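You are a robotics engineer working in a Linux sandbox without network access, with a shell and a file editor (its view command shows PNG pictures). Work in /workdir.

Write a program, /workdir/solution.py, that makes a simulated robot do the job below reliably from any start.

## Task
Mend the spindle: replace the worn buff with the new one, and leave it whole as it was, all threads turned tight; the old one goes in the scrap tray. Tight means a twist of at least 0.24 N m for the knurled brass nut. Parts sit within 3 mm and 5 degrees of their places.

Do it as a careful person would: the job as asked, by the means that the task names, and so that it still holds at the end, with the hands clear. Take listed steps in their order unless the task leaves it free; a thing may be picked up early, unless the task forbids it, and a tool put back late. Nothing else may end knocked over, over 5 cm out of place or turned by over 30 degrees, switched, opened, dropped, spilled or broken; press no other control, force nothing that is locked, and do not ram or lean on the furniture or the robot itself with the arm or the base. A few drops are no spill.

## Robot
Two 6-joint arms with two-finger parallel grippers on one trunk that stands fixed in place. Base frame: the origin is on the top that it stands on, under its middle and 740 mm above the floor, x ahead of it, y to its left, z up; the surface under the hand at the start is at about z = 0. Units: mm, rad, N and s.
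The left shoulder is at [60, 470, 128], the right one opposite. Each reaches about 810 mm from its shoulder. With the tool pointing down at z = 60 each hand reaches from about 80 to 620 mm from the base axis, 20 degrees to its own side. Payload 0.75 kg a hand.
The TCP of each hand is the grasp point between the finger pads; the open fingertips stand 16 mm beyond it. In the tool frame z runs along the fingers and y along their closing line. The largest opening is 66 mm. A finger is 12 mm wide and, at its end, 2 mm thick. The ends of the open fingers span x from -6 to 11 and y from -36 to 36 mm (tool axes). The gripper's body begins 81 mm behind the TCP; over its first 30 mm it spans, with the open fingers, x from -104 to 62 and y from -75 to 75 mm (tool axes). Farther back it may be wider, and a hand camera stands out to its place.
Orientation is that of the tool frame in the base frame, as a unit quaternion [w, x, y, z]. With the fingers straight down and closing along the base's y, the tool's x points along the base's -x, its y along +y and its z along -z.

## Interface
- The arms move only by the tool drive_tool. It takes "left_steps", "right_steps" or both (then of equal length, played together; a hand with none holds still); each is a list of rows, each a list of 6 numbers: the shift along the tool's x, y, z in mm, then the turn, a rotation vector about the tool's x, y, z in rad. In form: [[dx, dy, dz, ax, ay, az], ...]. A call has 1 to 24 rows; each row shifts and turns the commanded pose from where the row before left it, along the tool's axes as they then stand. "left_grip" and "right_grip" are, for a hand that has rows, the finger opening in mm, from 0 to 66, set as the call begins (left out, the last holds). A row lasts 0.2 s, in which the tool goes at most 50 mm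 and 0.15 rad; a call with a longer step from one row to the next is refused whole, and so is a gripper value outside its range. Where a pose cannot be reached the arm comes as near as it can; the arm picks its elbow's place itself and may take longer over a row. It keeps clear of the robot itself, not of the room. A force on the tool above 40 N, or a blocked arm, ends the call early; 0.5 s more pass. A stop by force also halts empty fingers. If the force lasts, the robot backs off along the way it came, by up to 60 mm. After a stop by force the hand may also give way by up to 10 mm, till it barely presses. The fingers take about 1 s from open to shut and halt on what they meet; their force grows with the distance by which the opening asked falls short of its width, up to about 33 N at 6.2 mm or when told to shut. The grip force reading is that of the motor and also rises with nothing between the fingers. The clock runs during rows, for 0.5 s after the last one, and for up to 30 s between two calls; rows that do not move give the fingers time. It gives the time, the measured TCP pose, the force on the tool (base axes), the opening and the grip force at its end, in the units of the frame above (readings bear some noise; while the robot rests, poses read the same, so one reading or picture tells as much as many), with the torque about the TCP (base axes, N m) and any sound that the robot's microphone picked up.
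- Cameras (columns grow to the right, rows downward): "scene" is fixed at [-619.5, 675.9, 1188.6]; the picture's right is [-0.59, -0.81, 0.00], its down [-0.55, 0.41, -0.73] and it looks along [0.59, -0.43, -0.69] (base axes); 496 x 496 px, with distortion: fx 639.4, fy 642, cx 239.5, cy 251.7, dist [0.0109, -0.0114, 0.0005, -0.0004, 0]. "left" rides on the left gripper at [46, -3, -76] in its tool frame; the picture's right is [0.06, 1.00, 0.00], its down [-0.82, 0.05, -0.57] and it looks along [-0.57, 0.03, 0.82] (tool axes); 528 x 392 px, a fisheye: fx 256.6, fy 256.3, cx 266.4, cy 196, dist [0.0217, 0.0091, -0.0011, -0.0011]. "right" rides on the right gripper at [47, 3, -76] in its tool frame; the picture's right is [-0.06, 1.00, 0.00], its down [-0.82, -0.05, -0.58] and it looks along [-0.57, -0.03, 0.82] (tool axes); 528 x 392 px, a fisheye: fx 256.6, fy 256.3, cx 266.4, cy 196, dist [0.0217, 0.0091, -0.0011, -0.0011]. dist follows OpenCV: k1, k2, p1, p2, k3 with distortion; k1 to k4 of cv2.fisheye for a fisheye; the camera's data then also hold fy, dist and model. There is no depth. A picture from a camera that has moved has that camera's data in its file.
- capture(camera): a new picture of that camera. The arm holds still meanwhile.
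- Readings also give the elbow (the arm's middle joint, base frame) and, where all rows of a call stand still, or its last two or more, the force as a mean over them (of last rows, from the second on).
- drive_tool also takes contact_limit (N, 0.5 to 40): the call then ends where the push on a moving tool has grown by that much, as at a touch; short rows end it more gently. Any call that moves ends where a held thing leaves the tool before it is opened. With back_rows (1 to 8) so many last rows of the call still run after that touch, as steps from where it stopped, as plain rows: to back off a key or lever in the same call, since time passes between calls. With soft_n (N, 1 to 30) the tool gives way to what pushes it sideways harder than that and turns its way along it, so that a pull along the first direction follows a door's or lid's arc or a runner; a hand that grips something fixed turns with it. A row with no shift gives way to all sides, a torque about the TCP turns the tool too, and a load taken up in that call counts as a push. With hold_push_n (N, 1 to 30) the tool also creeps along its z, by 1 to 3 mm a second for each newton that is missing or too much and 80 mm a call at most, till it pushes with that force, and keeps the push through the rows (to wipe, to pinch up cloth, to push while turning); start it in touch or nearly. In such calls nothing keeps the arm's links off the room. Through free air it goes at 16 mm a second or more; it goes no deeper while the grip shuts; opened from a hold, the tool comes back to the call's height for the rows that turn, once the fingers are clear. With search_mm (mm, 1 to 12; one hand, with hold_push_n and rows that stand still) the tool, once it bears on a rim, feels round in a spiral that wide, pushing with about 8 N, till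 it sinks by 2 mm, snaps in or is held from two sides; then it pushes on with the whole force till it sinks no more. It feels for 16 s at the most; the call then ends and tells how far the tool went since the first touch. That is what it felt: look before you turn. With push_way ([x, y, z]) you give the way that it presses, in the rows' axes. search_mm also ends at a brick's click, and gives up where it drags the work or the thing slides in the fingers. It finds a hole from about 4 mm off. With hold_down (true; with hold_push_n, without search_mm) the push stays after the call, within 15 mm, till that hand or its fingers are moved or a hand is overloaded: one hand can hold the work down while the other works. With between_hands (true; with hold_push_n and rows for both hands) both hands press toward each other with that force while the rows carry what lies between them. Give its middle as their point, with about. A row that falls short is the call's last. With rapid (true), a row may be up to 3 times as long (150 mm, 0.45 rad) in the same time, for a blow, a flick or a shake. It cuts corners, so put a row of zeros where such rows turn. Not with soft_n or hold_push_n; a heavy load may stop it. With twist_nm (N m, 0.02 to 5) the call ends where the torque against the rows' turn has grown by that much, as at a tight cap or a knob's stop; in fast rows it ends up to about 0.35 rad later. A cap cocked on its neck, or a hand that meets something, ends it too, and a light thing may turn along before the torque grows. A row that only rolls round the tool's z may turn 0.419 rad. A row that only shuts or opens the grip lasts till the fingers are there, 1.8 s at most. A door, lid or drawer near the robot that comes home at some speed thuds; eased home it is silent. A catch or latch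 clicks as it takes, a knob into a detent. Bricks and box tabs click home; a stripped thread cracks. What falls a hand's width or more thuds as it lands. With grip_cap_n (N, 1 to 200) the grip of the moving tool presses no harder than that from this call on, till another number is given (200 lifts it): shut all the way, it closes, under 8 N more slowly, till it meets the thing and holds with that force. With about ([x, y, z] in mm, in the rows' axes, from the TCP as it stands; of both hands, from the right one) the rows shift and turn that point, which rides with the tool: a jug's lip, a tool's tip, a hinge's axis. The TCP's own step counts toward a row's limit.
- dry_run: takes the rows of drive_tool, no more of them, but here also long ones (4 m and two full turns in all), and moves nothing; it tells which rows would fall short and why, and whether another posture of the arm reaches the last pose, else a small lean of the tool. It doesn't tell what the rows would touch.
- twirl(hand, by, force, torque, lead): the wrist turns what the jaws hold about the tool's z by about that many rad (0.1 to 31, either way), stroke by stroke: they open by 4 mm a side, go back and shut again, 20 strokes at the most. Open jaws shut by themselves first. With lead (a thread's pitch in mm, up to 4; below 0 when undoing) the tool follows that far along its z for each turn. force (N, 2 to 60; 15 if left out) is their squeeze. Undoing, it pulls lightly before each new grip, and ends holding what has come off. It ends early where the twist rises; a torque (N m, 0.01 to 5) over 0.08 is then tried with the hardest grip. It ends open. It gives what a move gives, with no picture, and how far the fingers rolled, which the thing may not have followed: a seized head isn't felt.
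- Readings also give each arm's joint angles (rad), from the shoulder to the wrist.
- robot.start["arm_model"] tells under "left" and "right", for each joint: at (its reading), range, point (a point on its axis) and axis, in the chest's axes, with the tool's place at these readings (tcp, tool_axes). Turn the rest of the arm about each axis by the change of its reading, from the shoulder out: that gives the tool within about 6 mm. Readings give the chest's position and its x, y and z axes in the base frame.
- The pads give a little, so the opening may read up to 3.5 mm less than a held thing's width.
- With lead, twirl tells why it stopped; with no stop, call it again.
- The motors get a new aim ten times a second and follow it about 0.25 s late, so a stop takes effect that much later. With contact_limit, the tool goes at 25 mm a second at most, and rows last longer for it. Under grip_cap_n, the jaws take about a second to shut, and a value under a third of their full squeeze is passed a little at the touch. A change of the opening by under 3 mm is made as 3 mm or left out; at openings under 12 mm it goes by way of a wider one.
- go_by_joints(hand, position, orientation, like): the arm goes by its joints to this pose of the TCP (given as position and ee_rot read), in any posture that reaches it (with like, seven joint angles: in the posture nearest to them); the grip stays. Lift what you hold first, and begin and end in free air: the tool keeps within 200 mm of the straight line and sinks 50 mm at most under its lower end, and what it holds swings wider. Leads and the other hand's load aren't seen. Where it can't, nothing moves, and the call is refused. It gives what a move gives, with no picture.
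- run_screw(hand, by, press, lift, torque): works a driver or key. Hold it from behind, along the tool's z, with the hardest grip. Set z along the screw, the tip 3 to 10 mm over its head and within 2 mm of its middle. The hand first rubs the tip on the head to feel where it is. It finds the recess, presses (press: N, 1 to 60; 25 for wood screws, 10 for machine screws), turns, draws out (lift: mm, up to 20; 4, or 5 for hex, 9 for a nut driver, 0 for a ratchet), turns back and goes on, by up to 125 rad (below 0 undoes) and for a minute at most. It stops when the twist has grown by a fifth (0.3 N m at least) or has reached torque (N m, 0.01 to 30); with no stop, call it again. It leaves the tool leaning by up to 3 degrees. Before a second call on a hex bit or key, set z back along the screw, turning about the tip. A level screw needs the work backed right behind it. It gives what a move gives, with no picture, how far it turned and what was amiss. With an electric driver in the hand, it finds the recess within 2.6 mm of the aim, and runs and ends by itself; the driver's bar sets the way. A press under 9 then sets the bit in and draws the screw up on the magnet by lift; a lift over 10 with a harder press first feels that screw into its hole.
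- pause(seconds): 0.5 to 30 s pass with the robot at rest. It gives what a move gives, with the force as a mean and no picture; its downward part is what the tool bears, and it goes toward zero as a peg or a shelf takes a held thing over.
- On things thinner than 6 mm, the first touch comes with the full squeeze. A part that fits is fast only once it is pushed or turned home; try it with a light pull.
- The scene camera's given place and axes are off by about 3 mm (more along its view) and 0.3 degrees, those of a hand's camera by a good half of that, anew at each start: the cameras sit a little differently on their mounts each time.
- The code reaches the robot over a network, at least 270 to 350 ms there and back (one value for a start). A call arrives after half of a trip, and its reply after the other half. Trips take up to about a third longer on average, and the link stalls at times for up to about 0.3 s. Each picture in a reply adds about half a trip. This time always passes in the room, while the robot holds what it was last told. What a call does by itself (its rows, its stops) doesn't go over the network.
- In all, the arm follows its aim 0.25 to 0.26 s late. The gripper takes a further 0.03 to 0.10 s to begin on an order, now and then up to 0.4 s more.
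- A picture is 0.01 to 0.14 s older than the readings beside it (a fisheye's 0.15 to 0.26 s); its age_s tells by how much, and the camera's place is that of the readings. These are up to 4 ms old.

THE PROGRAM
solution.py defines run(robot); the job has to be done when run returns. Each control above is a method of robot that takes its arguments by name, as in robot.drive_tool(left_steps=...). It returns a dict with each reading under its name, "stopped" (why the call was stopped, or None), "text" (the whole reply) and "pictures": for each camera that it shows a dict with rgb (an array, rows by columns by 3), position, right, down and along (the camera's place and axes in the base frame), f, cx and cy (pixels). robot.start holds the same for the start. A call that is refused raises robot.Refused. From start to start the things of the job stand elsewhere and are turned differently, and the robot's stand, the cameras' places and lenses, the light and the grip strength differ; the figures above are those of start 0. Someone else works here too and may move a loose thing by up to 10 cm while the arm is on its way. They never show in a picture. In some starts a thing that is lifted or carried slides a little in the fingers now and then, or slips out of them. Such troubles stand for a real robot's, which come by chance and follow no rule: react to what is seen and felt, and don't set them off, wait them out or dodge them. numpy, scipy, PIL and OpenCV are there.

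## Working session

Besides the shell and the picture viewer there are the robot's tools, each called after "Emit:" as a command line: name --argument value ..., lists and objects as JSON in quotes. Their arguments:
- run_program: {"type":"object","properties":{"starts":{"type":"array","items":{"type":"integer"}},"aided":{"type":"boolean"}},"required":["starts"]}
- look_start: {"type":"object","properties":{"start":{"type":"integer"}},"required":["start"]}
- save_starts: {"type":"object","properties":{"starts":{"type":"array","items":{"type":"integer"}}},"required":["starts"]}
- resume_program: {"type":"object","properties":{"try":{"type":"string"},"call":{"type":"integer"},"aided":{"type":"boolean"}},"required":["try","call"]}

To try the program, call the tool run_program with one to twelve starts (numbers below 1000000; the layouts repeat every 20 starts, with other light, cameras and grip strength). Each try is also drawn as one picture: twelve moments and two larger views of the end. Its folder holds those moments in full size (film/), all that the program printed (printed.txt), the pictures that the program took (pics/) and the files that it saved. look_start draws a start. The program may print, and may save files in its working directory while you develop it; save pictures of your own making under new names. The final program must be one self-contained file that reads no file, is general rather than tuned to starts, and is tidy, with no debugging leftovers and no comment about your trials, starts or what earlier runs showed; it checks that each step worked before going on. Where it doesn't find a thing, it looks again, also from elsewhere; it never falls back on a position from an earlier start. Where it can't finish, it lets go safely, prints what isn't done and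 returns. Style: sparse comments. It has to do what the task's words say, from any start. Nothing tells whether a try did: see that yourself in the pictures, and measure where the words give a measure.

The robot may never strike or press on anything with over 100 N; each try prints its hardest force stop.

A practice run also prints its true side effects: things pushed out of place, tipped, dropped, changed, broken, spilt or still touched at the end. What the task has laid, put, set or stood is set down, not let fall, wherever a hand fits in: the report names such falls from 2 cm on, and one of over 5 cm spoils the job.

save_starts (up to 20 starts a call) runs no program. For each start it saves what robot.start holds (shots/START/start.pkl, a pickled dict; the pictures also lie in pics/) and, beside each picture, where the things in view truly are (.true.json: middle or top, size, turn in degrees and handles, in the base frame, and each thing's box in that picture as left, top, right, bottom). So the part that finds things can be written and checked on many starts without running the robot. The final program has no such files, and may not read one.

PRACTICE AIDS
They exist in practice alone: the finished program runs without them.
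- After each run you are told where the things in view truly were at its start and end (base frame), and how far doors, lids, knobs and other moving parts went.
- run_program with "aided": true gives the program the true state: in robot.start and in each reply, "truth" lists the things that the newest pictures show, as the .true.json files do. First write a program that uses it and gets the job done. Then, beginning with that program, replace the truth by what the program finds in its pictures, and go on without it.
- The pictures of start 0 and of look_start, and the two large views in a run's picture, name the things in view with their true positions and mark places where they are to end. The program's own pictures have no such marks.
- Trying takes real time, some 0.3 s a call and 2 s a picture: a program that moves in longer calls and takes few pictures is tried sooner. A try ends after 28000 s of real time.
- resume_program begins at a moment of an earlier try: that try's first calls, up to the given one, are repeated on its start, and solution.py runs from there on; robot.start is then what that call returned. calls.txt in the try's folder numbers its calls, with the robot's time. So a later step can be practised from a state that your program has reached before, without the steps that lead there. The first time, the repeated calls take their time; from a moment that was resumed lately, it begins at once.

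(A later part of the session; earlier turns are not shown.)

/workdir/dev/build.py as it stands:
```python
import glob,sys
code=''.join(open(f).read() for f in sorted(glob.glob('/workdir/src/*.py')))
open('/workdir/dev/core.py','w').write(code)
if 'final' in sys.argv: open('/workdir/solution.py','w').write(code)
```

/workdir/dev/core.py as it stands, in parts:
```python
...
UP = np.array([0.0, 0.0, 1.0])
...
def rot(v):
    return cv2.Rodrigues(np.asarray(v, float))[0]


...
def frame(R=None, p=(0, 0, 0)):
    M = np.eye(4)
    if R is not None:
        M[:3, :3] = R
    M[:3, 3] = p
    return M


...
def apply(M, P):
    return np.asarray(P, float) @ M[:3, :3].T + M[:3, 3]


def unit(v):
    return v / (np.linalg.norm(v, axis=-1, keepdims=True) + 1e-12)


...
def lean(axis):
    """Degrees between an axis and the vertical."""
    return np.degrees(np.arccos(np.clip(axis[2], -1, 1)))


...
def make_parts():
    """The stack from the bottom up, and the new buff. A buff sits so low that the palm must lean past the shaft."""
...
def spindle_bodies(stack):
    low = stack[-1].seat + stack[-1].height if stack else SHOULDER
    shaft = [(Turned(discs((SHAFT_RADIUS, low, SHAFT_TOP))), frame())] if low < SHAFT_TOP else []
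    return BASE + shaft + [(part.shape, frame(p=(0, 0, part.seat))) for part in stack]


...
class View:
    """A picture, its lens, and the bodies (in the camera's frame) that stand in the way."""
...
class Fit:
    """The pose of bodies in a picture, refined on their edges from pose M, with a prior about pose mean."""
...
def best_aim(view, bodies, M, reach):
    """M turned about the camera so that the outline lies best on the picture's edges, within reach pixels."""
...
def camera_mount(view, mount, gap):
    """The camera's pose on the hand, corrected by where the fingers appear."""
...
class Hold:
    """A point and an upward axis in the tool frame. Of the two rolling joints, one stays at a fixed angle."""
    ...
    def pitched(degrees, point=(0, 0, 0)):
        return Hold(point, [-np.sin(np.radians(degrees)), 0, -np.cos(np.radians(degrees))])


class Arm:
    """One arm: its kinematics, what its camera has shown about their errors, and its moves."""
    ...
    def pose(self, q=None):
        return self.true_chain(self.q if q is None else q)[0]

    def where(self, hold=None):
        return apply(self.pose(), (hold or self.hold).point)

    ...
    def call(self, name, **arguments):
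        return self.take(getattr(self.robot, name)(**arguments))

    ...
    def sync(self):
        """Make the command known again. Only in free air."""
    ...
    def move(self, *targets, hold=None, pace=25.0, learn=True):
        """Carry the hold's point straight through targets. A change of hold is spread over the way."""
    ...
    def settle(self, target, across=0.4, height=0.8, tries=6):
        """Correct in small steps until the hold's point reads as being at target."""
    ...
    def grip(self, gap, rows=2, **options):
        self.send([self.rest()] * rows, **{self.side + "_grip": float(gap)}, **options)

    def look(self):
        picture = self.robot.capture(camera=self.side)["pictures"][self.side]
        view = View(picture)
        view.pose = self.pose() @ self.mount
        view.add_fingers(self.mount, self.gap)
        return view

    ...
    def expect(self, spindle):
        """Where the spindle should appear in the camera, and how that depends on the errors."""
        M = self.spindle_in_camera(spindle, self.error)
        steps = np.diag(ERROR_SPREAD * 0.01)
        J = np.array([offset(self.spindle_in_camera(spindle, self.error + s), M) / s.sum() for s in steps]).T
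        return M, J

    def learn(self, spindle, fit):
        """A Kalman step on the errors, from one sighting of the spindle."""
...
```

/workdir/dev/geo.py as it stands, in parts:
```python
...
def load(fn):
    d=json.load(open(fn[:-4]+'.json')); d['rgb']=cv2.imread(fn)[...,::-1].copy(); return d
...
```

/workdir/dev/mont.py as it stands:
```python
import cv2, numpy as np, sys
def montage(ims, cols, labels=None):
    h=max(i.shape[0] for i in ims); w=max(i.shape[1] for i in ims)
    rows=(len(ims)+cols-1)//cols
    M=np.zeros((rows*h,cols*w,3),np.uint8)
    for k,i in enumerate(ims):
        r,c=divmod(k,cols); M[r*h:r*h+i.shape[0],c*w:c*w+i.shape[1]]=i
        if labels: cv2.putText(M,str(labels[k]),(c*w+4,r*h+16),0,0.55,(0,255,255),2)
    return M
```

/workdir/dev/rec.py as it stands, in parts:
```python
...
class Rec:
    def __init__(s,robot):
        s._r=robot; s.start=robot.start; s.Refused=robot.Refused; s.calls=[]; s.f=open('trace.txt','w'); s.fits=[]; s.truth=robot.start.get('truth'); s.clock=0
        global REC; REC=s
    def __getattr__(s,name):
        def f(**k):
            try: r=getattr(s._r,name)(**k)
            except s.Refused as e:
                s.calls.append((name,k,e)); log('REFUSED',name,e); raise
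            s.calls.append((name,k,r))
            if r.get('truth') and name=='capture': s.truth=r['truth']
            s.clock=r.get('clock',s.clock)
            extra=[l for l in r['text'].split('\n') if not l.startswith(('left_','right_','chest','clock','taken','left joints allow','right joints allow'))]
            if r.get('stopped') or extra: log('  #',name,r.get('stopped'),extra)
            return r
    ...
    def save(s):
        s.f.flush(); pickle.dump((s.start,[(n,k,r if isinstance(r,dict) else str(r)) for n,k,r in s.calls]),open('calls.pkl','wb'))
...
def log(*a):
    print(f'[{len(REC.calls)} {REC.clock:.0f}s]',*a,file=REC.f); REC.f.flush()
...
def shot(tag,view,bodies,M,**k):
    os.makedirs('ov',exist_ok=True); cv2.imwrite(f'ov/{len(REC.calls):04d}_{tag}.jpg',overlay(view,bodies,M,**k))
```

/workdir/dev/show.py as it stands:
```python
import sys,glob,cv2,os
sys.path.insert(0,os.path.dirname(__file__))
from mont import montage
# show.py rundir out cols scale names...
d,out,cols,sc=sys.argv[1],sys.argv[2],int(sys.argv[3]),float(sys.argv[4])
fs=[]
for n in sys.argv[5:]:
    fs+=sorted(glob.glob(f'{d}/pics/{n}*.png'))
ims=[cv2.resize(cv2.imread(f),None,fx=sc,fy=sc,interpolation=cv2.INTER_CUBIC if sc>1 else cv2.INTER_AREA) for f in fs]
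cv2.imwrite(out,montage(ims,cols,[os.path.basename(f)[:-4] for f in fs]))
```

View /workdir/start0/pics/000_scene.png

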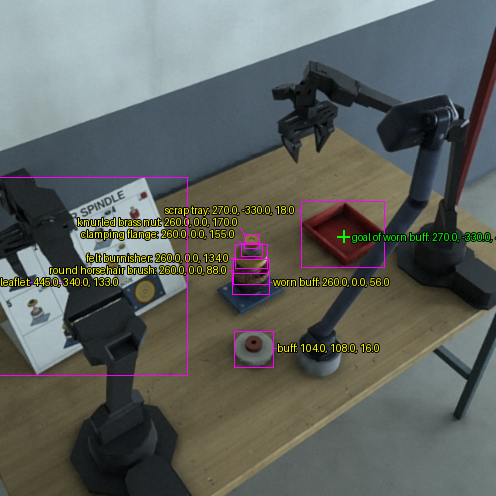

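```bash
cd /workdir; python3 - <<'E'
import json,glob
for s in range(20):
    t={}
    for f in glob.glob(f'shots/{s}/pics/*.true.json'):
        for x in json.load(open(f))['things']: t[x['name']]=x
    def c(n): return t[n]['centre'][:2] if n in t else None
    print(s,c('clamping flange'),c('buff'),c('scrap tray'),c('leaflet'),t.get('leaflet',{}).get('yaw'))
print(json.dumps(json.load(open('shots/0/pics/000_scene.true.json')))[:1500])
E
tail -30 runs/005_start12/trace.txt
```

```text
0 [260.0, 0.0] [104.0, 108.0] [270.0, -330.0] [445.0, 340.0] -86.0
1 [260.0, 0.0] [123.0, 247.0] [270.0, -330.0] [518.0, 300.0] -106.0
2 [210.0, 50.0] [248.0, 323.0] [220.0, -280.0] [503.0, 218.0] -105.0
3 [260.0, 100.0] [171.0, 326.0] [270.0, -230.0] [452.0, 461.0] -105.0
4 [310.0, 100.0] [175.0, 236.0] [320.0, -230.0] [488.0, 500.0] -95.0
5 [210.0, 50.0] [204.0, 346.0] [220.0, -280.0] [431.0, 445.0] -79.0
6 [310.0, 50.0] [154.0, 94.0] [320.0, -280.0] [489.0, 301.0] -92.0
7 [310.0, 0.0] [335.0, 142.0] [320.0, -330.0] [555.0, 266.0] -78.0
8 [160.0, 150.0] [202.0, 342.0] [170.0, -180.0] [439.0, 477.0] -79.0
9 [160.0, 50.0] [150.0, 192.0] [170.0, -280.0] [443.0, 231.0] -98.0
10 [310.0, 0.0] [313.0, 266.0] [320.0, -330.0] [571.0, 333.0] -105.0
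11 [310.0, 50.0] [157.0, 118.0] [320.0, -280.0] [562.0, 315.0] -98.0
12 [210.0, 50.0] [148.0, 265.0] [220.0, -280.0] [536.0, 228.0] -89.0
13 [260.0, 100.0] [183.0, 257.0] [270.0, -230.0] [446.0, 482.0] -104.0
14 [210.0, 50.0] [156.0, 197.0] [220.0, -280.0] [521.0, 317.0] -91.0
15 [160.0, 100.0] [212.0, 266.0] [170.0, -230.0] [430.0, 409.0] -100.0
16 [260.0, 50.0] [193.0, 228.0] [270.0, -280.0] [531.0, 347.0] -71.0
17 [310.0, -50.0] [175.0, 252.0] [320.0, -380.0] None None
18 [260.0, 150.0] [200.0, 265.0] [270.0, -180.0] [547.0, 368.0] -84.0
19 [310.0, 150.0] [40.0, 242.0] [320.0, -180.0] [499.0, 556.0] -81.0
{"time_s": 0.0, "things": [{"name": "buff", "centre": [104.0, 108.0, 16.0], "size": [89.0, 89.0, 32.0], "yaw": -61.0, "tilt": 0, "foot_top_z": [0.0, 32.0], "box": [234, 331, 273, 367]}, {"name": "round horsehair brush", "centre": [260.0, 0.0, 88.0], "size": [90.0, 90.0, 32.0], "yaw": -90.0, "tilt": 0, "foot_top_z": [72.0, 104.0], "box": [233, 259, 269, 284]}, {"name": "felt burnisher", "centre": [260.0, 0.0, 134.0], "size": [76.0, 76.0, 28.0], "yaw": -90.0, "tilt": 0, "foot_top_z": [120.0, 148.0], "box": [235, 244, 267, 268]}, {"name": "clamping flange", "centre": [260.0, 0.0, 155.0], "size": [48.0, 48.0, 14.0], "yaw": -90.0, "tilt": 0, "foot_top_z": [148.0, 162.0], "box": [241, 243, 262, 256]}, {"name": "knurled brass nut", "centre": [260.0, 0.0, 170.0], "size": [36.0, 36.0, 16.0], "yaw": -90.0, "tilt": 0, "foot_top_z": [162.0, 178.0], "box": [244, 234, 259, 248]}, {"name": "worn buff", "centre": [260.0, 0.0, 56.0], "size": [89.0, 89.0, 32.0], "yaw": -90.0, "tilt": 0, "foot_top_z": [40.0, 72.0], "box": [232, 273, 269, 294]}, {"name": "scrap tray", "top": [270.0, -330.0, 4.0], "size": [130.0, 150.0], "yaw": -90.0}, {"name": "leaflet", "centre": [445.0, 340.0, 133.0],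 "size": [420.0, 193.0, 265.0], "yaw": -86.0, "tilt": 0, "foot_top_z": [0.0, 265.0], "box": [-20, 177, 187, 375]}, {"name": "scrap tray", "centre": [270.0, -330.0, 18.0], "size": [150.0, 170.0, 35.0], "yaw": -90.0, "tilt": 0, "foot_top_z": [0.0, 35.0], "box": [301, 201, 384, 267]}]}
[44 80s] go [-0.82 -1.21 -0.56  0.23] -> 1 [-0.16 -0.01 -0.75  0.1 ] [[6, 22, 21, 1, -1, 2], [-4, 2, 3, -3, -4, -2]]
[45 80s] v sup 0.72 pre [-0.03  0.1   0.04] [0.13 0.04] post [-0.01  0.01  0.02] q45 [0.   0.38]
[51 93s] go [-1.51  0.25  0.95  0.23] -> 5 [ 0.12 -0.02 -0.37  0.21] [[4, 17, 18, 1, 2, 4], [-4, 6, 2, -3, -1, -2]]
[52 93s] v sup 0.76 pre [-2.35 -0.62  0.39] [-0.09 -0.25] post [-0.94 -0.29  0.05] q45 [-0.01  0.05]
[59 107s] go [ 1.62 -1.27  0.72  0.16] -> 6 [-0.36  0.87 -0.58  0.1 ] [[2, 16, 21, 1, 3, 4], [-5, 3, 2, -3, 0, -4]]
[60 107s] v sup 0.73 pre [ 0.49  0.36 -0.03] [0.12 0.17] post [ 0.41  0.27 -0.01] q45 [0.01 0.38]
[64 115s] go [ 1.21 -0.05 -0.52  0.14] -> 3 [ 0.2  -0.16  0.43  0.14] [[5, 13, 22, 1, 6, 1], [-5, -1, 4, -3, 1, -1]]
[70 127s] go [-0.93  1.24  3.09  0.2 ] -> 5 [-0.05  0.16 -0.73  0.15] [[6, 23, 19, 0, 7, 3], [-2, 2, 3, -2, 1, -1]]
[74 135s] go [-0.51  0.08  1.    0.17] -> 3 [ 0.25  0.14 -0.01  0.17] [[6, 27, 19, 3, 6, 3], [-2, 5, 0, -2, 3, -1]]
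[75 135s] w sup 0.93 pre [-0.13 -0.39 -0.01] [0.02 0.11] post [-0.01 -0.23 -0.02] q45 [0.02 1.14]
[82 148s] go [-0.22  0.2  -0.82  0.33] -> 6 [-0.38  0.35 -0.03  0.1 ] [[7, 25, 22, 3, 5, 3], [-2, 3, 3, -5, -4, -4]]
[83 148s] w sup 0.95 pre [-0.21 -0.11 -0.2 ] [-0.02 -0.03] post [-0.15 -0.08 -0.16] q45 [0.01 1.13]
[90 161s] go [ 0.24 -0.4   0.04  0.14] -> 6 [-0.96 -0.81 -0.67  0.47] [[6, 26, 22, 2, 4, 2], [-2, 5, 2, -3, 1, -5]]
[91 161s] w sup 0.91 pre [-0.19  0.31  0.28] [ 0.1  -0.02] post [-0.14  0.23  0.23] q45 [0.01 1.13]
[94 167s] go [0.87 0.1  0.88 0.18] -> 2 [-0.1   0.36 -0.02  0.08] [[7, 24, 20, -1, 4, 8], [-1, 7, 4, -5, -2, -5]]
[95 167s] w sup 0.93 pre [ 0.19 -0.11  0.13] [-0.06 -0.01] post [ 0.14 -0.08  0.11] q45 [0.01 1.13]
[102 180s] go [-0.4   0.23 -0.82  0.19] -> 6 [0.7  0.37 0.1  0.3 ] [[7, 24, 18, -1, 5, 6], [-1, 6, 9, -3, 2, 0]]
[103 180s] w sup 0.90 pre [-0.01  0.1   0.04] [-0.01 -0.06] post [-0.02  0.08  0.04] q45 [0.02 1.14]
[106 186s] go [-1.15 -1.82 -0.6   0.47] -> 2 [-0.31 -0.08 -0.19  0.13] [[7, 24, 18, -2, 4, 5], [-2, 6, 7, -5, -1, -1]]
[107 186s] w sup 0.92 pre [ 0.22 -0.27  0.24] [0.02 0.  ] post [ 0.17 -0.21  0.2 ] q45 [0.01 1.13]
[111 194s] go [0.44 1.73 1.37 0.26] -> 3 [ 0.32 -0.06 -0.44  0.2 ] [[6, 25, 17, -3, 3, 7], [0, 7, 5, -5, -1, 2]]
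[112 194s] w sup 0.90 pre [-0.16 -0.04  0.16] [ 0.08 -0.03] post [-0.13 -0.03  0.14] q45 [0.02 1.14]
[114 198s] go [-1.1  -0.76 -0.05  0.31] -> 1 [ 0.24  0.03 -0.36  0.16] [[6, 25, 17, -3, 1, 7], [-1, 7, 5, -5, -3, 2]]
[115 198s] w sup 0.92 pre [-0.1   0.02  0.06] [-0.03  0.08] post [-0.07  0.02  0.05] q45 [0.02 1.13]
[119 206s] go [ 1.59 -0.11  0.47  0.4 ] -> 3 [ 0.25 -0.05  0.15  0.12] [[6, 25, 15, 0, 2, 7], [-3, 9, 6, -5, -4, -2]]
[120 206s] w sup 0.92 pre [ 0.03 -0.08  0.  ] [0.07 0.02] post [ 0.03 -0.07  0.  ] q45 [0.01 1.14]
[123 213s] go [-0.27 -0.41 -2.24  0.36] -> 2 [-0.24 -0.01 -0.24  0.26] [[6, 24, 15, 0, 0, 5], [-3, 7, 7, -5, -3, -3]]
[124 213s] w sup 0.91 pre [ 0.07 -0.14  0.05] [-0.06 -0.05] post [ 0.05 -0.11  0.04] q45 [0.02 1.11]
[125 219s] pause (array([ 0.03, -0.21,  0.07]), np.float64(0.16807234593597734))
[126 225s] pause (array([ 0.03, -0.41,  0.07]), np.float64(0.1631811962308251))
```

```bash
cd /workdir; cat > dev/x.py <<'E'
"""dev helpers for experiments"""
from core import *
from rec import *
def see(a,S,stack,tag):
    v=a.look(); B=spindle_bodies(stack); M,Jm=a.expect(S); C=Jm@a.doubt@Jm.T*4+np.diag([1,1,1,.005,.005,.005])**2
    p=[0,0,170]; first=np.sqrt(C[3,3]+C[4,4])>.03
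    M1=best_aim(v,B,M,30 if first else 6)
    f=Fit(v,B,M1,C,M); pre=v.pose[:3,:3]@(apply(f.pose,p)-apply(M,p)); pt=np.degrees(v.pose[:3,:3]@np.cross(M[:3,2],f.pose[:3,2]))
    a.learn(S,f); M=a.expect(S)[0]
    log(tag,'sup %.2f'%f.support,'pre',pre,pt[:2],'post',v.pose[:3,:3]@(apply(f.pose,p)-apply(M,p)),'q45',a.q[3:5])
    shot(tag,v,B,f.pose)
def state(a,s,tag=''):
    r=a.reply; k=a.side
    log(tag,'at',a.where()-s,'tilt %.1f'%lean(a.pose()[:3,:3]@a.hold.axis),'gap',a.gap,'gf',r[k+'_gripper_force'],'F',r[k+'_wrist_force'],'M',r[k+'_moment'],'q6 %.2f'%a.q[5])
def tru(robot,*names):
    for t in robot.truth or []:
        if any(n in t['name'] for n in names) and 'centre' in t: log('   truth',t['name'],t['centre'],'yaw',t['yaw'],'tilt',t['tilt'])
E
cat > solution.py <<'E'
import sys; sys.path.insert(0,'/workdir/dev')
from x import *
def run(robot):
    robot=Rec(robot)
    try: main(robot)
    finally: robot.save()
def main(robot):
    tr={t['name']:t for t in robot.start['truth']}
    S=frame(p=[*tr['clamping flange']['centre'][:2],0]); s=S[:3,3]
    stack,new=make_parts()
    arms=[Arm(robot,h) for h in('left','right')]
    a=min(arms,key=lambda a:np.linalg.norm(a.shoulder[:2]-s[:2]))
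    m,sup=camera_mount(View(robot.start['pictures'][a.side]),a.mount,a.gap); a.mount=m
    a.sync()
    out=unit(np.r_[s[:2]-a.shoulder[:2],0]); lat=np.cross(UP,out)
    for back,z,pitch in[(120,280,10),(60,230,20),(90,130,35),(60,215,20),(0,205,0)]:
        a.move(s-out*back+UP*z,hold=Hold.pitched(pitch)); see(a,S,stack,'v')
    a.grip(52); a.settle(s+UP*200,1,1,3)
    a.move(s+UP*173,pace=10); a.settle(s+UP*173,.7,1,3); state(a,s,'at nut')
    a.look(); tru(robot,'nut')
    for k in range(8):
        r=a.call('twirl',hand=a.side,by=-12.56,lead=-1.5,torque=1.0,force=15)
        state(a,s,'twirl'); a.look(); tru(robot,'nut')
        if a.gap<38: break
E
python3 dev/build.py
```

```text
(no output)
```

Emit:
run_program --starts '[3]' --aided true

```text
start 3: the program ran to its end; ended at 629 s after 35 calls; force stops 0; side effects: none; picture: runs/006_start3/film.png
truly, at the start (base frame, mm): buff middle [171.0, 326.0, 16.0], turned -114.0 degrees; round horsehair brush middle [260.0, 100.0, 88.0], turned -90.0 degrees; spindle spacer middle [260.0, 100.0, 112.0], turned -90.0 degrees; felt burnisher middle [260.0, 100.0, 134.0], turned -90.0 degrees; clamping flange middle [260.0, 100.0, 155.0], turned -90.0 degrees; knurled brass nut middle [260.0, 100.0, 170.0], turned -90.0 degrees; worn buff middle [260.0, 100.0, 56.0], turned -90.0 degrees; scrap tray top [270.0, -230.0, 4.0], turned -90.0 degrees; leaflet middle [452.0, 461.0, 133.0], turned -105.0 degrees; scrap tray middle [270.0, -230.0, 18.0], turned -90.0 degrees
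truly, at the end (base frame, mm): buff middle [171.0, 326.0, 16.0], turned -114.0 degrees; round horsehair brush middle [260.0, 100.0, 88.0], turned -90.0 degrees; spindle spacer middle [260.0, 100.0, 112.0], turned -90.0 degrees; felt burnisher middle [260.0, 100.0, 134.0], turned -90.0 degrees; clamping flange middle [260.0, 100.0, 155.0], turned -90.0 degrees; knurled brass nut middle [260.0, 100.0, 176.0], turned 162.0 degrees; worn buff middle [260.0, 100.0, 56.0], turned -90.0 degrees; scrap tray top [270.0, -230.0, 4.0], turned -90.0 degrees; scrap tray middle [270.0, -230.0, 18.0], turned -90.0 degrees; leaflet middle [452.0, 461.0, 133.0], turned -105.0 degrees
```

```bash
cd /workdir; cut -c1-330 runs/006_start3/trace.txt; ls runs/006_start3/pics | tr '\n' ' '
```

```text
[3 5s] v sup 0.89 pre [-5.18 -2.14 -0.08] [-0.82  1.45] post [0.01 0.02 0.01] q45 [0.   1.54]
[5 8s] v sup 0.87 pre [ 0.04  1.31 -0.19] [0.22 0.16] post [ 0.07 -0.    0.01] q45 [0.03 1.17]
[7 12s] v sup 0.82 pre [ 1.39 -1.93  2.31] [-0.64 -0.66] post [-0.4   0.36  0.03] q45 [-0.01  0.5 ]
[9 15s] v sup 0.87 pre [ 0.42 -0.15  0.31] [-0.03 -0.06] post [ 0.22 -0.1   0.13] q45 [0.03 1.12]
[11 18s] v sup 0.89 pre [0.31 0.02 0.74] [-0.18  0.03] post [0.13 0.02 0.11] q45 [0.03 1.55]
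[18 32s] at nut at [  0.15   0.24 172.16] tilt 0.2 gap 51.9 gf 0.0 F [0.9, 0.2, 0.0] M [-0.01, 0.04, -0.03] q6 -0.00
[19 32s]    truth knurled brass nut [260.0, 100.0, 170.0] yaw -90.0 tilt 0
[20 100s]   # twirl None ['fingers rolled: -4.73', 'strokes: 4']
[20 100s] twirl at [  0.74  -2.7  175.03] tilt 1.0 gap 65.6 gf 0.1 F [0.2, -1.0, 0.3] M [0.01, 0.03, 0.0] q6 2.60
[21 100s]    truth knurled brass nut [260.0, 100.0, 171.0] yaw -177.0 tilt 0
[22 179s]   # twirl None ['fingers rolled: -3.578', 'strokes: 4']
[22 179s] twirl at [ -0.85   0.72 180.61] tilt 0.4 gap 65.6 gf 0.0 F [-2.2, 1.9, 0.5] M [0.04, 0.01, 0.01] q6 2.38
[23 179s]    truth knurled brass nut [260.0, 100.0, 172.0] yaw 27.0 tilt 0
[24 257s]   # twirl None ['fingers rolled: -3.526', 'strokes: 4']
[24 257s] twirl at [ -0.38   0.83 180.83] tilt 0.9 gap 65.6 gf 0.0 F [-0.3, 1.2, -0.8] M [-0.08, 0.01, 0.01] q6 2.68
[25 257s]    truth knurled brass nut [260.0, 100.0, 173.0] yaw -130.0 tilt 0
[26 334s]   # twirl None ['fingers rolled: -3.229', 'strokes: 4']
[26 334s] twirl at [  0.37   0.94 183.2 ] tilt 1.3 gap 65.8 gf 0.1 F [-1.1, 1.6, -0.8] M [-0.05, -0.01, 0.0] q6 3.05
[27 334s]    truth knurled brass nut [260.0, 100.0, 174.0] yaw 54.0 tilt 0
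[28 407s]   # twirl None ['fingers rolled: -1.012', 'strokes: 3']
[28 407s] twirl at [  0.54   1.44 180.29] tilt 2.3 gap 66.0 gf 0.1 F [0.1, -0.6, -0.1] M [0.06, 0.0, -0.02] q6 3.06
[29 407s]    truth knurled brass nut [260.0, 100.0, 174.0] yaw 112.0 tilt 0
[30 476s]   # twirl None ['fingers rolled: -0.052', 'strokes: 3']
[30 476s] twirl at [  0.05   0.01 183.61] tilt 2.4 gap 65.6 gf 0.1 F [1.3, -1.0, 0.3] M [0.06, -0.01, -0.02] q6 3.05
[31 476s]    truth knurled brass nut [260.0, 100.0, 174.0] yaw 115.0 tilt 0
[32 550s]   # twirl None ['fingers rolled: -1.676', 'strokes: 4']
[32 550s] twirl at [  0.35  -0.7  182.77] tilt 2.4 gap 66.0 gf 0.0 F [1.9, -2.5, 1.6] M [0.05, 0.01, -0.02] q6 3.06
[33 550s]    truth knurled brass nut [260.0, 100.0, 175.0] yaw -162.0 tilt 0
[34 628s]   # twirl None ['fingers rolled: -5.952', 'strokes: 4']
[34 628s] twirl at [  1.98  -1.05 188.82] tilt 1.8 gap 65.8 gf 0.1 F [1.6, -2.3, 2.0] M [0.03, 0.03, 0.03] q6 3.06
[35 628s]    truth knurled brass nut [260.0, 100.0, 176.0] yaw 162.0 tilt 0
000_left.json 000_left.png 000_right.json 000_right.png 000_scene.json 000_scene.png 003_left.json 003_left.png 006_left.json 006_left.png 009_left.json 009_left.png 011_left.json 011_left.png 014_left.json 014_left.png 024_left.json 024_left.png 027_left.json 027_left.png 030_left.json 030_left.png 033_left.json 033_left.png 036_left.json 036_left.png 039_left.json 039_left.png 042_left.json 042_left.png 045_left.json 045_left.png 048_left.json 048_left.png 
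```

```bash
cd /workdir; tail -18 runs/006_start3/calls.txt | cut -c1-200; python3 - <<'E'
import pickle
st,calls=pickle.load(open('runs/006_start3/calls.pkl','rb'))
print(calls[29][2]['text']); print(calls[29][2].keys())
print(st['arm_model']['left']['range'])
E
python3 dev/show.py runs/006_start3 view/a.png 3 1 024 027 036 042 045 048
```

```text
18 32.2 s drive_tool
19 32.5 s capture
20 100.1 s twirl
21 100.5 s capture
22 179.2 s twirl
23 179.5 s capture
24 256.9 s twirl
25 257.3 s capture
26 334.1 s twirl
27 334.5 s capture
28 406.7 s twirl
29 407.1 s capture
30 476.2 s twirl
31 476.6 s capture
32 550.1 s twirl
33 550.4 s capture
34 628.0 s twirl
35 628.4 s capture
clock: 476.2
left_position: [258.3, 99.4, 184.0]
left_ee_rot: [0.023, 0.844, -0.535, -0.031]
left_wrist_force: [1.3, -1.0, 0.3]
left_mean force: [0.83, -1.33, 0.0]
left_moment: [0.06, -0.01, -0.02]
left_finger_gap: 65.6
left_gripper_force: 0.1
left_joint angles: [1.047, 0.234, 0.0, 1.412, 0.07, 1.527, 3.054]
left_elbow: [124.0, 359.9, 406.1]
right_position: [299.9, -469.5, 324.3]
right_ee_rot: [-0.01, -0.004, 1.0, -0.001]
right_wrist_force: [0.2, -0.1, 0.6]
right_mean force: [0.16, 0.06, -0.09]
right_moment: [-0.03, 0.0, 0.01]
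right_finger_gap: 66.0
right_gripper_force: 0.0
right_joint angles: [0.003, -0.332, 0.0, 1.587, -0.002, 1.906, -0.005]
right_elbow: [19.1, -470.0, 431.0]
chest position: [0.1, 0.0, 128.2]
chest axes: [[1.0, 0.0, 0.0], [0.0, 1.0, 0.0], [0.0, 0.0, 1.0]]
fingers rolled: -0.052
strokes: 3
dict_keys(['stopped', 'text', 'clock', 'left_position', 'left_ee_rot', 'left_wrist_force', 'left_mean force', 'left_moment', 'left_finger_gap', 'left_gripper_force', 'left_joint angles', 'left_elbow', 'right_position', 'right_ee_rot', 'right_wrist_force', 'right_mean force', 'right_moment', 'right_finger_gap', 'right_gripper_force', 'right_joint angles', 'right_elbow', 'chest position', 'chest axes', 'fingers rolled', 'strokes', 'truth', 'pictures'])
[[-3.05433, 3.05433], [-1.81514, 1.22173], [0.0, 0.0], [0.03491, 3.10669], [-3.05433, 3.05433], [-1.8326, 2.19911], [-3.05433, 3.05433]]
```

View /workdir/view/a.png

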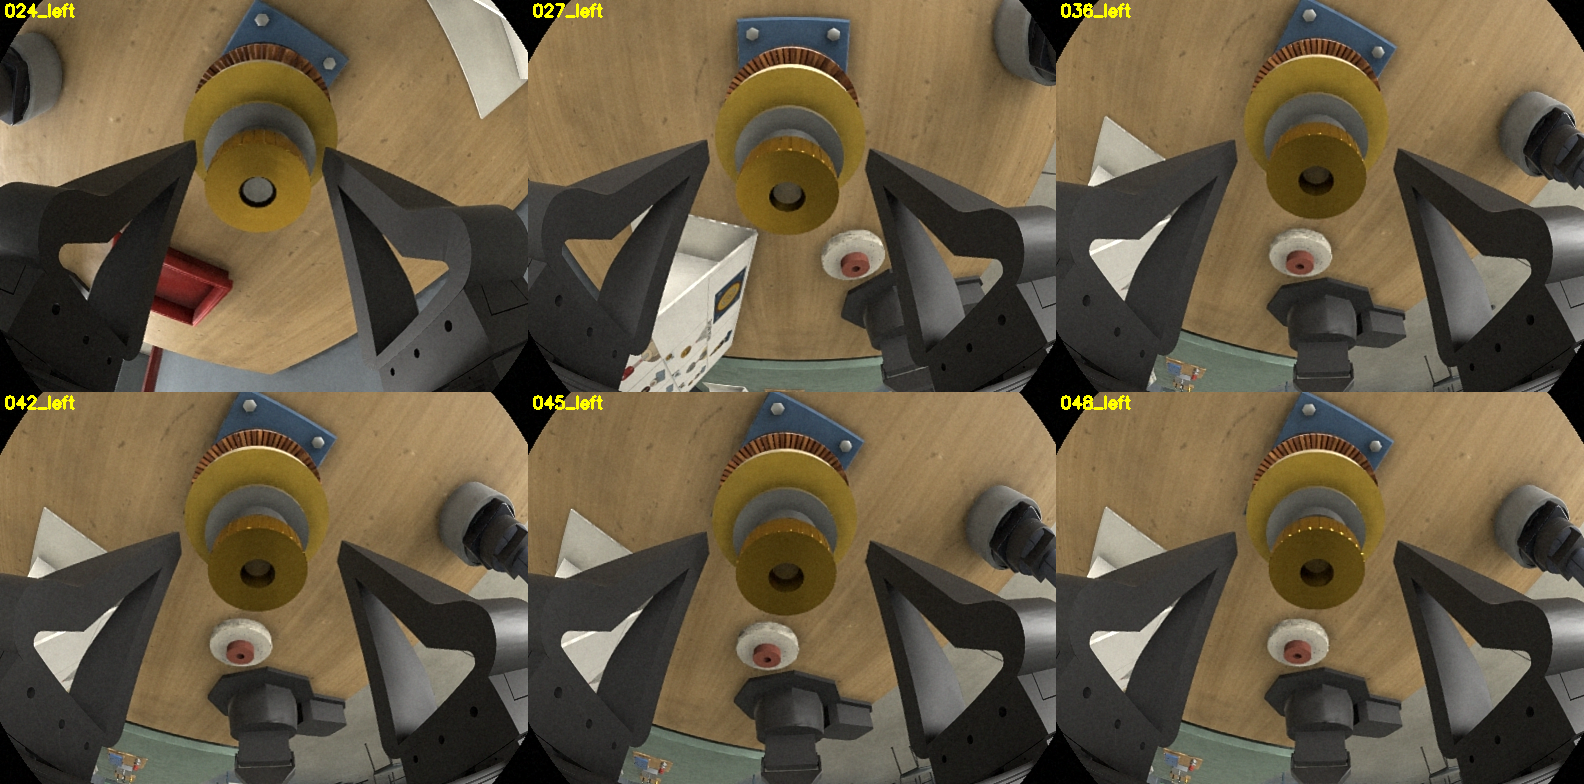

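```bash
cd /workdir
python3 - <<'E'
import re
s=open('/workdir/dev/rec.py').read()
s=s.replace("""    def __init__(s,robot):
        s._r=robot; s.start=robot.start;""","""    def __init__(s,robot,replay=None):
        s.old=[]
        s._r=robot; s.start=robot.start
        if replay:
            s.start,old=pickle.load(open(f'/workdir/runs/{replay[0]}/calls.pkl','rb')); s.old=old[:replay[1]]
        pass;""").replace("s.truth=robot.start.get('truth')","s.truth=s.start.get('truth')")
s=s.replace("""            try: r=getattr(s._r,name)(**k)
""","""            try:
                if len(s.calls)<len(s.old):
                    n,_,r=s.old[len(s.calls)]
                    assert n==name,('replay differs',len(s.calls),n,name)
                    if isinstance(r,str): raise s.Refused(r)
                else: r=getattr(s._r,name)(**k)
""")
open('/workdir/dev/rec.py','w').write(s)
E
cat > solution.py <<'E'
import sys; sys.path.insert(0,'/workdir/dev')
from x import *
def run(robot):
    robot=Rec(robot,('006_start3',19))
    try: main(robot)
    finally: robot.save()
def roll(a,by,lead_rows=1,step=0.41,**opt):
    n=int(abs(by)/step)+1
    rows=[[0]*6]*lead_rows+[[0,0,0,0,0,by/n]]*n
    r=a.call('drive_tool',**{a.side+'_steps':rows},**opt)
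    a.command=a.command@frame(rot([0,0,by]))
    return r
def main(robot):
    tr={t['name']:t for t in robot.start['truth']}
    S=frame(p=[*tr['clamping flange']['centre'][:2],0]); s=S[:3,3]
    stack,new=make_parts()
    arms=[Arm(robot,h) for h in('left','right')]
    a=min(arms,key=lambda a:np.linalg.norm(a.shoulder[:2]-s[:2]))
    m,sup=camera_mount(View(robot.start['pictures'][a.side]),a.mount,a.gap); a.mount=m
    a.sync()
    out=unit(np.r_[s[:2]-a.shoulder[:2],0]); lat=np.cross(UP,out)
    for back,z,pitch in[(120,280,10),(60,230,20),(90,130,35),(60,215,20),(0,205,0)]:
        a.move(s-out*back+UP*z,hold=Hold.pitched(pitch)); see(a,S,stack,'v')
    a.grip(52); a.settle(s+UP*200,1,1,3)
    a.move(s+UP*173,pace=10); a.settle(s+UP*173,.7,1,3); state(a,s,'at nut')
    a.look(); tru(robot,'nut')
    G=a.side+'_grip'
    roll(a,2.8,**{G:48}); state(a,s,'wound')
    a.grip(0); state(a,s,'gripped')
    for k in range(6):
        roll(a,-0.03,0); state(a,s,'undo')
    roll(a,-5.42,0); state(a,s,'stroke'); 
    z=173
    for k in range(13):
        z+=1.34
        roll(a,5.6,**{G:48}); state(a,s,'back')
        a.hold=Hold((0,0,0),(0,0,-1),a.q[5]); 
        a.settle(s+UP*z,1,1,1); state(a,s,'centred')
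        roll(a,-5.6,**{G:0}); state(a,s,'stroke')
        z0=a.where()[2]
        if k>=5:
            c=a.command
            a.call('drive_tool',**{a.side+'_steps':[[0,0,-4,0,0,0]]*3+[[0]*6]*2}); state(a,s,'pull')
            up=a.where()[2]-z0
            a.look(); tru(robot,'nut')
            if up>4: break
            a.call('drive_tool',**{a.side+'_steps':[[0,0,4,0,0,0]]*3})
    a.call('drive_tool',**{a.side+'_steps':[[0,0,-10,0,0,0]]*2}); a.command=a.command@frame(p=(0,0,-32))
    a.move(s+UP*210,hold=Hold.pitched(0)); a.look(); tru(robot,'nut')
    a.move(s+UP*215-out*50,hold=Hold.pitched(0)); a.look()
    a.move(s+UP*180-out*70,hold=Hold.pitched(25)); a.look()
E
```

```text
(no output)
```

Emit:
resume_program --try "006_start3" --call 19 --aided true

```text
start 3: the program ran to its end; ended at 130 s after 37 calls; force stops 0; side effects: wp nut is still touched; picture: runs/007_start3/film.png
truly, at the start (base frame, mm): buff middle [171.0, 326.0, 16.0], turned -114.0 degrees; round horsehair brush middle [260.0, 100.0, 88.0], turned -90.0 degrees; spindle spacer middle [260.0, 100.0, 112.0], turned -90.0 degrees; felt burnisher middle [260.0, 100.0, 134.0], turned -90.0 degrees; clamping flange middle [260.0, 100.0, 155.0], turned -90.0 degrees; knurled brass nut middle [260.0, 100.0, 170.0], turned -90.0 degrees; worn buff middle [260.0, 100.0, 56.0], turned -90.0 degrees; scrap tray top [270.0, -230.0, 4.0], turned -90.0 degrees; leaflet middle [452.0, 461.0, 133.0], turned -105.0 degrees; scrap tray middle [270.0, -230.0, 18.0], turned -90.0 degrees
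truly, at the end (base frame, mm): buff middle [171.0, 326.0, 16.0], turned -114.0 degrees; round horsehair brush middle [260.0, 100.0, 88.0], turned -90.0 degrees; spindle spacer middle [260.0, 100.0, 112.0], turned -90.0 degrees; felt burnisher middle [260.0, 100.0, 134.0], turned -90.0 degrees; clamping flange middle [260.0, 100.0, 155.0], turned -90.0 degrees; knurled brass nut middle [227.0, 163.0, 182.0], turned -172.0 degrees; worn buff middle [260.0, 100.0, 56.0], turned -90.0 degrees; scrap tray top [270.0, -230.0, 4.0], turned -90.0 degrees; leaflet middle [452.0, 461.0, 133.0], turned -105.0 degrees; scrap tray middle [270.0, -230.0, 18.0], turned -90.0 degrees
```

```bash
cd /workdir; d=$(ls -d runs/* | tail -1); echo $d; tail -n +8 $d/trace.txt | cut -c1-200
```

```text
runs/007_start3
[20 36s] wound at [ -0.33   0.25 172.24] tilt 0.8 gap 48.0 gf 0.0 F [-1.1, -0.1, -2.4] M [-0.04, -0.02, 0.05] q6 -2.79
[21 38s] gripped at [ -0.12   0.24 172.25] tilt 0.9 gap 33.7 gf 33.1 F [-0.2, -1.1, 0.8] M [0.1, -0.06, 0.02] q6 -2.79
[22 39s] undo at [ -0.13   0.23 172.26] tilt 0.9 gap 33.7 gf 33.5 F [0.5, -0.1, 2.5] M [0.12, -0.03, -0.11] q6 -2.76
[23 40s] undo at [ -0.14   0.22 172.25] tilt 0.9 gap 33.7 gf 33.5 F [0.9, -0.4, 2.0] M [0.11, -0.02, -0.13] q6 -2.74
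[24 41s] undo at [ -0.14   0.21 172.25] tilt 0.9 gap 33.7 gf 32.8 F [0.0, 2.0, -0.1] M [-0.01, -0.13, -0.09] q6 -2.71
[25 42s] undo at [ -0.15   0.2  172.26] tilt 0.9 gap 33.7 gf 33.2 F [1.2, -0.8, 1.8] M [0.09, 0.0, -0.08] q6 -2.67
[26 43s] undo at [ -0.16   0.18 172.26] tilt 1.0 gap 33.7 gf 33.3 F [0.8, 0.2, 1.6] M [0.11, -0.09, -0.11] q6 -2.64
[27 44s] undo at [ -0.08   0.18 172.24] tilt 0.9 gap 33.7 gf 32.8 F [-0.7, 2.2, -0.6] M [-0.03, -0.09, -0.12] q6 -2.62
[28 48s] stroke at [  0.25   0.36 173.66] tilt 1.0 gap 33.7 gf 33.1 F [-1.7, 1.9, 0.8] M [-0.08, 0.07, -0.09] q6 2.80
[29 52s] back at [  0.28  -0.78 173.55] tilt 1.2 gap 47.5 gf 0.0 F [-0.4, 0.0, -0.2] M [-0.04, -0.04, 0.02] q6 -2.77
[30 54s] centred at [ -0.02  -0.43 173.95] tilt 0.1 gap 47.5 gf 0.0 F [-0.8, 2.1, -0.4] M [0.0, 0.04, -0.03] q6 -2.77
[31 58s] stroke at [  0.24  -0.4  173.94] tilt 0.4 gap 33.4 gf 32.8 F [0.4, 2.4, 0.2] M [-0.08, 0.23, -0.04] q6 2.82
[32 62s] back at [  0.38  -0.74 174.15] tilt 0.1 gap 48.4 gf 0.0 F [-0.7, 0.9, -0.8] M [-0.01, -0.03, 0.06] q6 -2.76
[33 64s] centred at [ -0.62  -0.55 174.87] tilt 0.2 gap 48.4 gf 0.1 F [-0.9, 0.1, -0.6] M [0.0, -0.06, 0.03] q6 -2.76
[34 68s] stroke at [  0.24   0.5  175.35] tilt 0.4 gap 33.2 gf 33.2 F [-0.6, 3.3, -0.2] M [-0.12, 0.22, -0.05] q6 2.82
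[35 72s] back at [ -0.02  -0.64 175.45] tilt 0.2 gap 48.2 gf 0.1 F [-0.3, -0.7, -0.2] M [0.05, 0.0, 0.0] q6 -2.75
[36 74s] centred at [ -0.02  -1.15 176.56] tilt 0.3 gap 48.2 gf 0.0 F [0.7, -1.2, 0.7] M [0.08, -0.01, -0.08] q6 -2.76
[37 78s] stroke at [  0.34  -0.72 176.76] tilt 0.5 gap 32.1 gf 33.4 F [0.3, -0.1, -0.4] M [-0.01, 0.14, -0.07] q6 2.83
[38 82s] back at [ -0.23  -0.63 176.85] tilt 0.2 gap 48.2 gf 0.0 F [-1.3, -1.7, -1.0] M [0.02, 0.0, 0.03] q6 -2.74
[39 84s] centred at [  0.68   0.37 177.78] tilt 0.2 gap 48.2 gf 0.1 F [1.2, -1.3, -1.4] M [0.06, -0.01, 0.0] q6 -2.75
[40 88s] stroke at [  0.25  -0.41 177.86] tilt 0.5 gap 30.6 gf 32.7 F [0.1, 0.0, -0.5] M [-0.09, 0.27, -0.07] q6 2.84
[41 93s] back at [  0.19   0.55 178.29] tilt 0.2 gap 47.5 gf 0.1 F [-0.7, 1.1, -1.1] M [0.02, -0.03, 0.03] q6 -2.73
[42 94s] centred at [  0.28  -0.34 179.47] tilt 0.2 gap 47.5 gf 0.1 F [0.6, -2.4, 0.6] M [0.06, 0.0, -0.06] q6 -2.74
[43 99s] stroke at [  0.45  -0.72 179.98] tilt 0.5 gap 30.6 gf 32.9 F [1.6, -2.2, 0.5] M [-0.11, 0.25, -0.09] q6 2.86
[44 103s] back at [ -0.02   0.26 179.78] tilt 0.2 gap 47.5 gf 0.0 F [-1.1, 1.9, -0.6] M [-0.03, 0.02, 0.07] q6 -2.72
[45 105s] centred at [ -0.01   0.16 180.18] tilt 0.2 gap 47.5 gf 0.0 F [-0.2, -1.1, -0.7] M [0.04, -0.02, -0.01] q6 -2.73
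[46 109s] stroke at [  0.04   0.19 180.88] tilt 0.4 gap 30.4 gf 33.1 F [-0.3, 0.5, 0.5] M [-0.08, 0.02, -0.09] q6 2.87
[47 111s] pull at [ -0.14   1.09 190.36] tilt 0.5 gap 30.4 gf 32.8 F [-1.3, 2.0, -3.1] M [-0.04, 0.01, -0.03] q6 2.88
[48 111s]    truth knurled brass nut [260.0, 101.0, 190.0] yaw -9.0 tilt 2
[52 123s]    truth knurled brass nut [259.0, 99.0, 209.0] yaw -174.0 tilt 1
```

```bash
cd /workdir; ls runs/007_start3/pics | tr '\n' ' '; python3 - <<'E'
import cv2,glob,sys
sys.path.insert(0,'dev')
from mont import montage
fs=sorted(glob.glob('runs/007_start3/pics/*left.png'))[-4:]
ims=[cv2.resize(cv2.imread(f)[20:280,130:390],None,fx=2,fy=2,interpolation=cv2.INTER_CUBIC) for f in fs]
cv2.imwrite('view/a.png',montage(ims,4,[f[-12:] for f in fs]))
E
```

```text
025_left.json 025_left.png 066_left.json 066_left.png 071_left.json 071_left.png 074_left.json 074_left.png 076_left.json 076_left.png 
```

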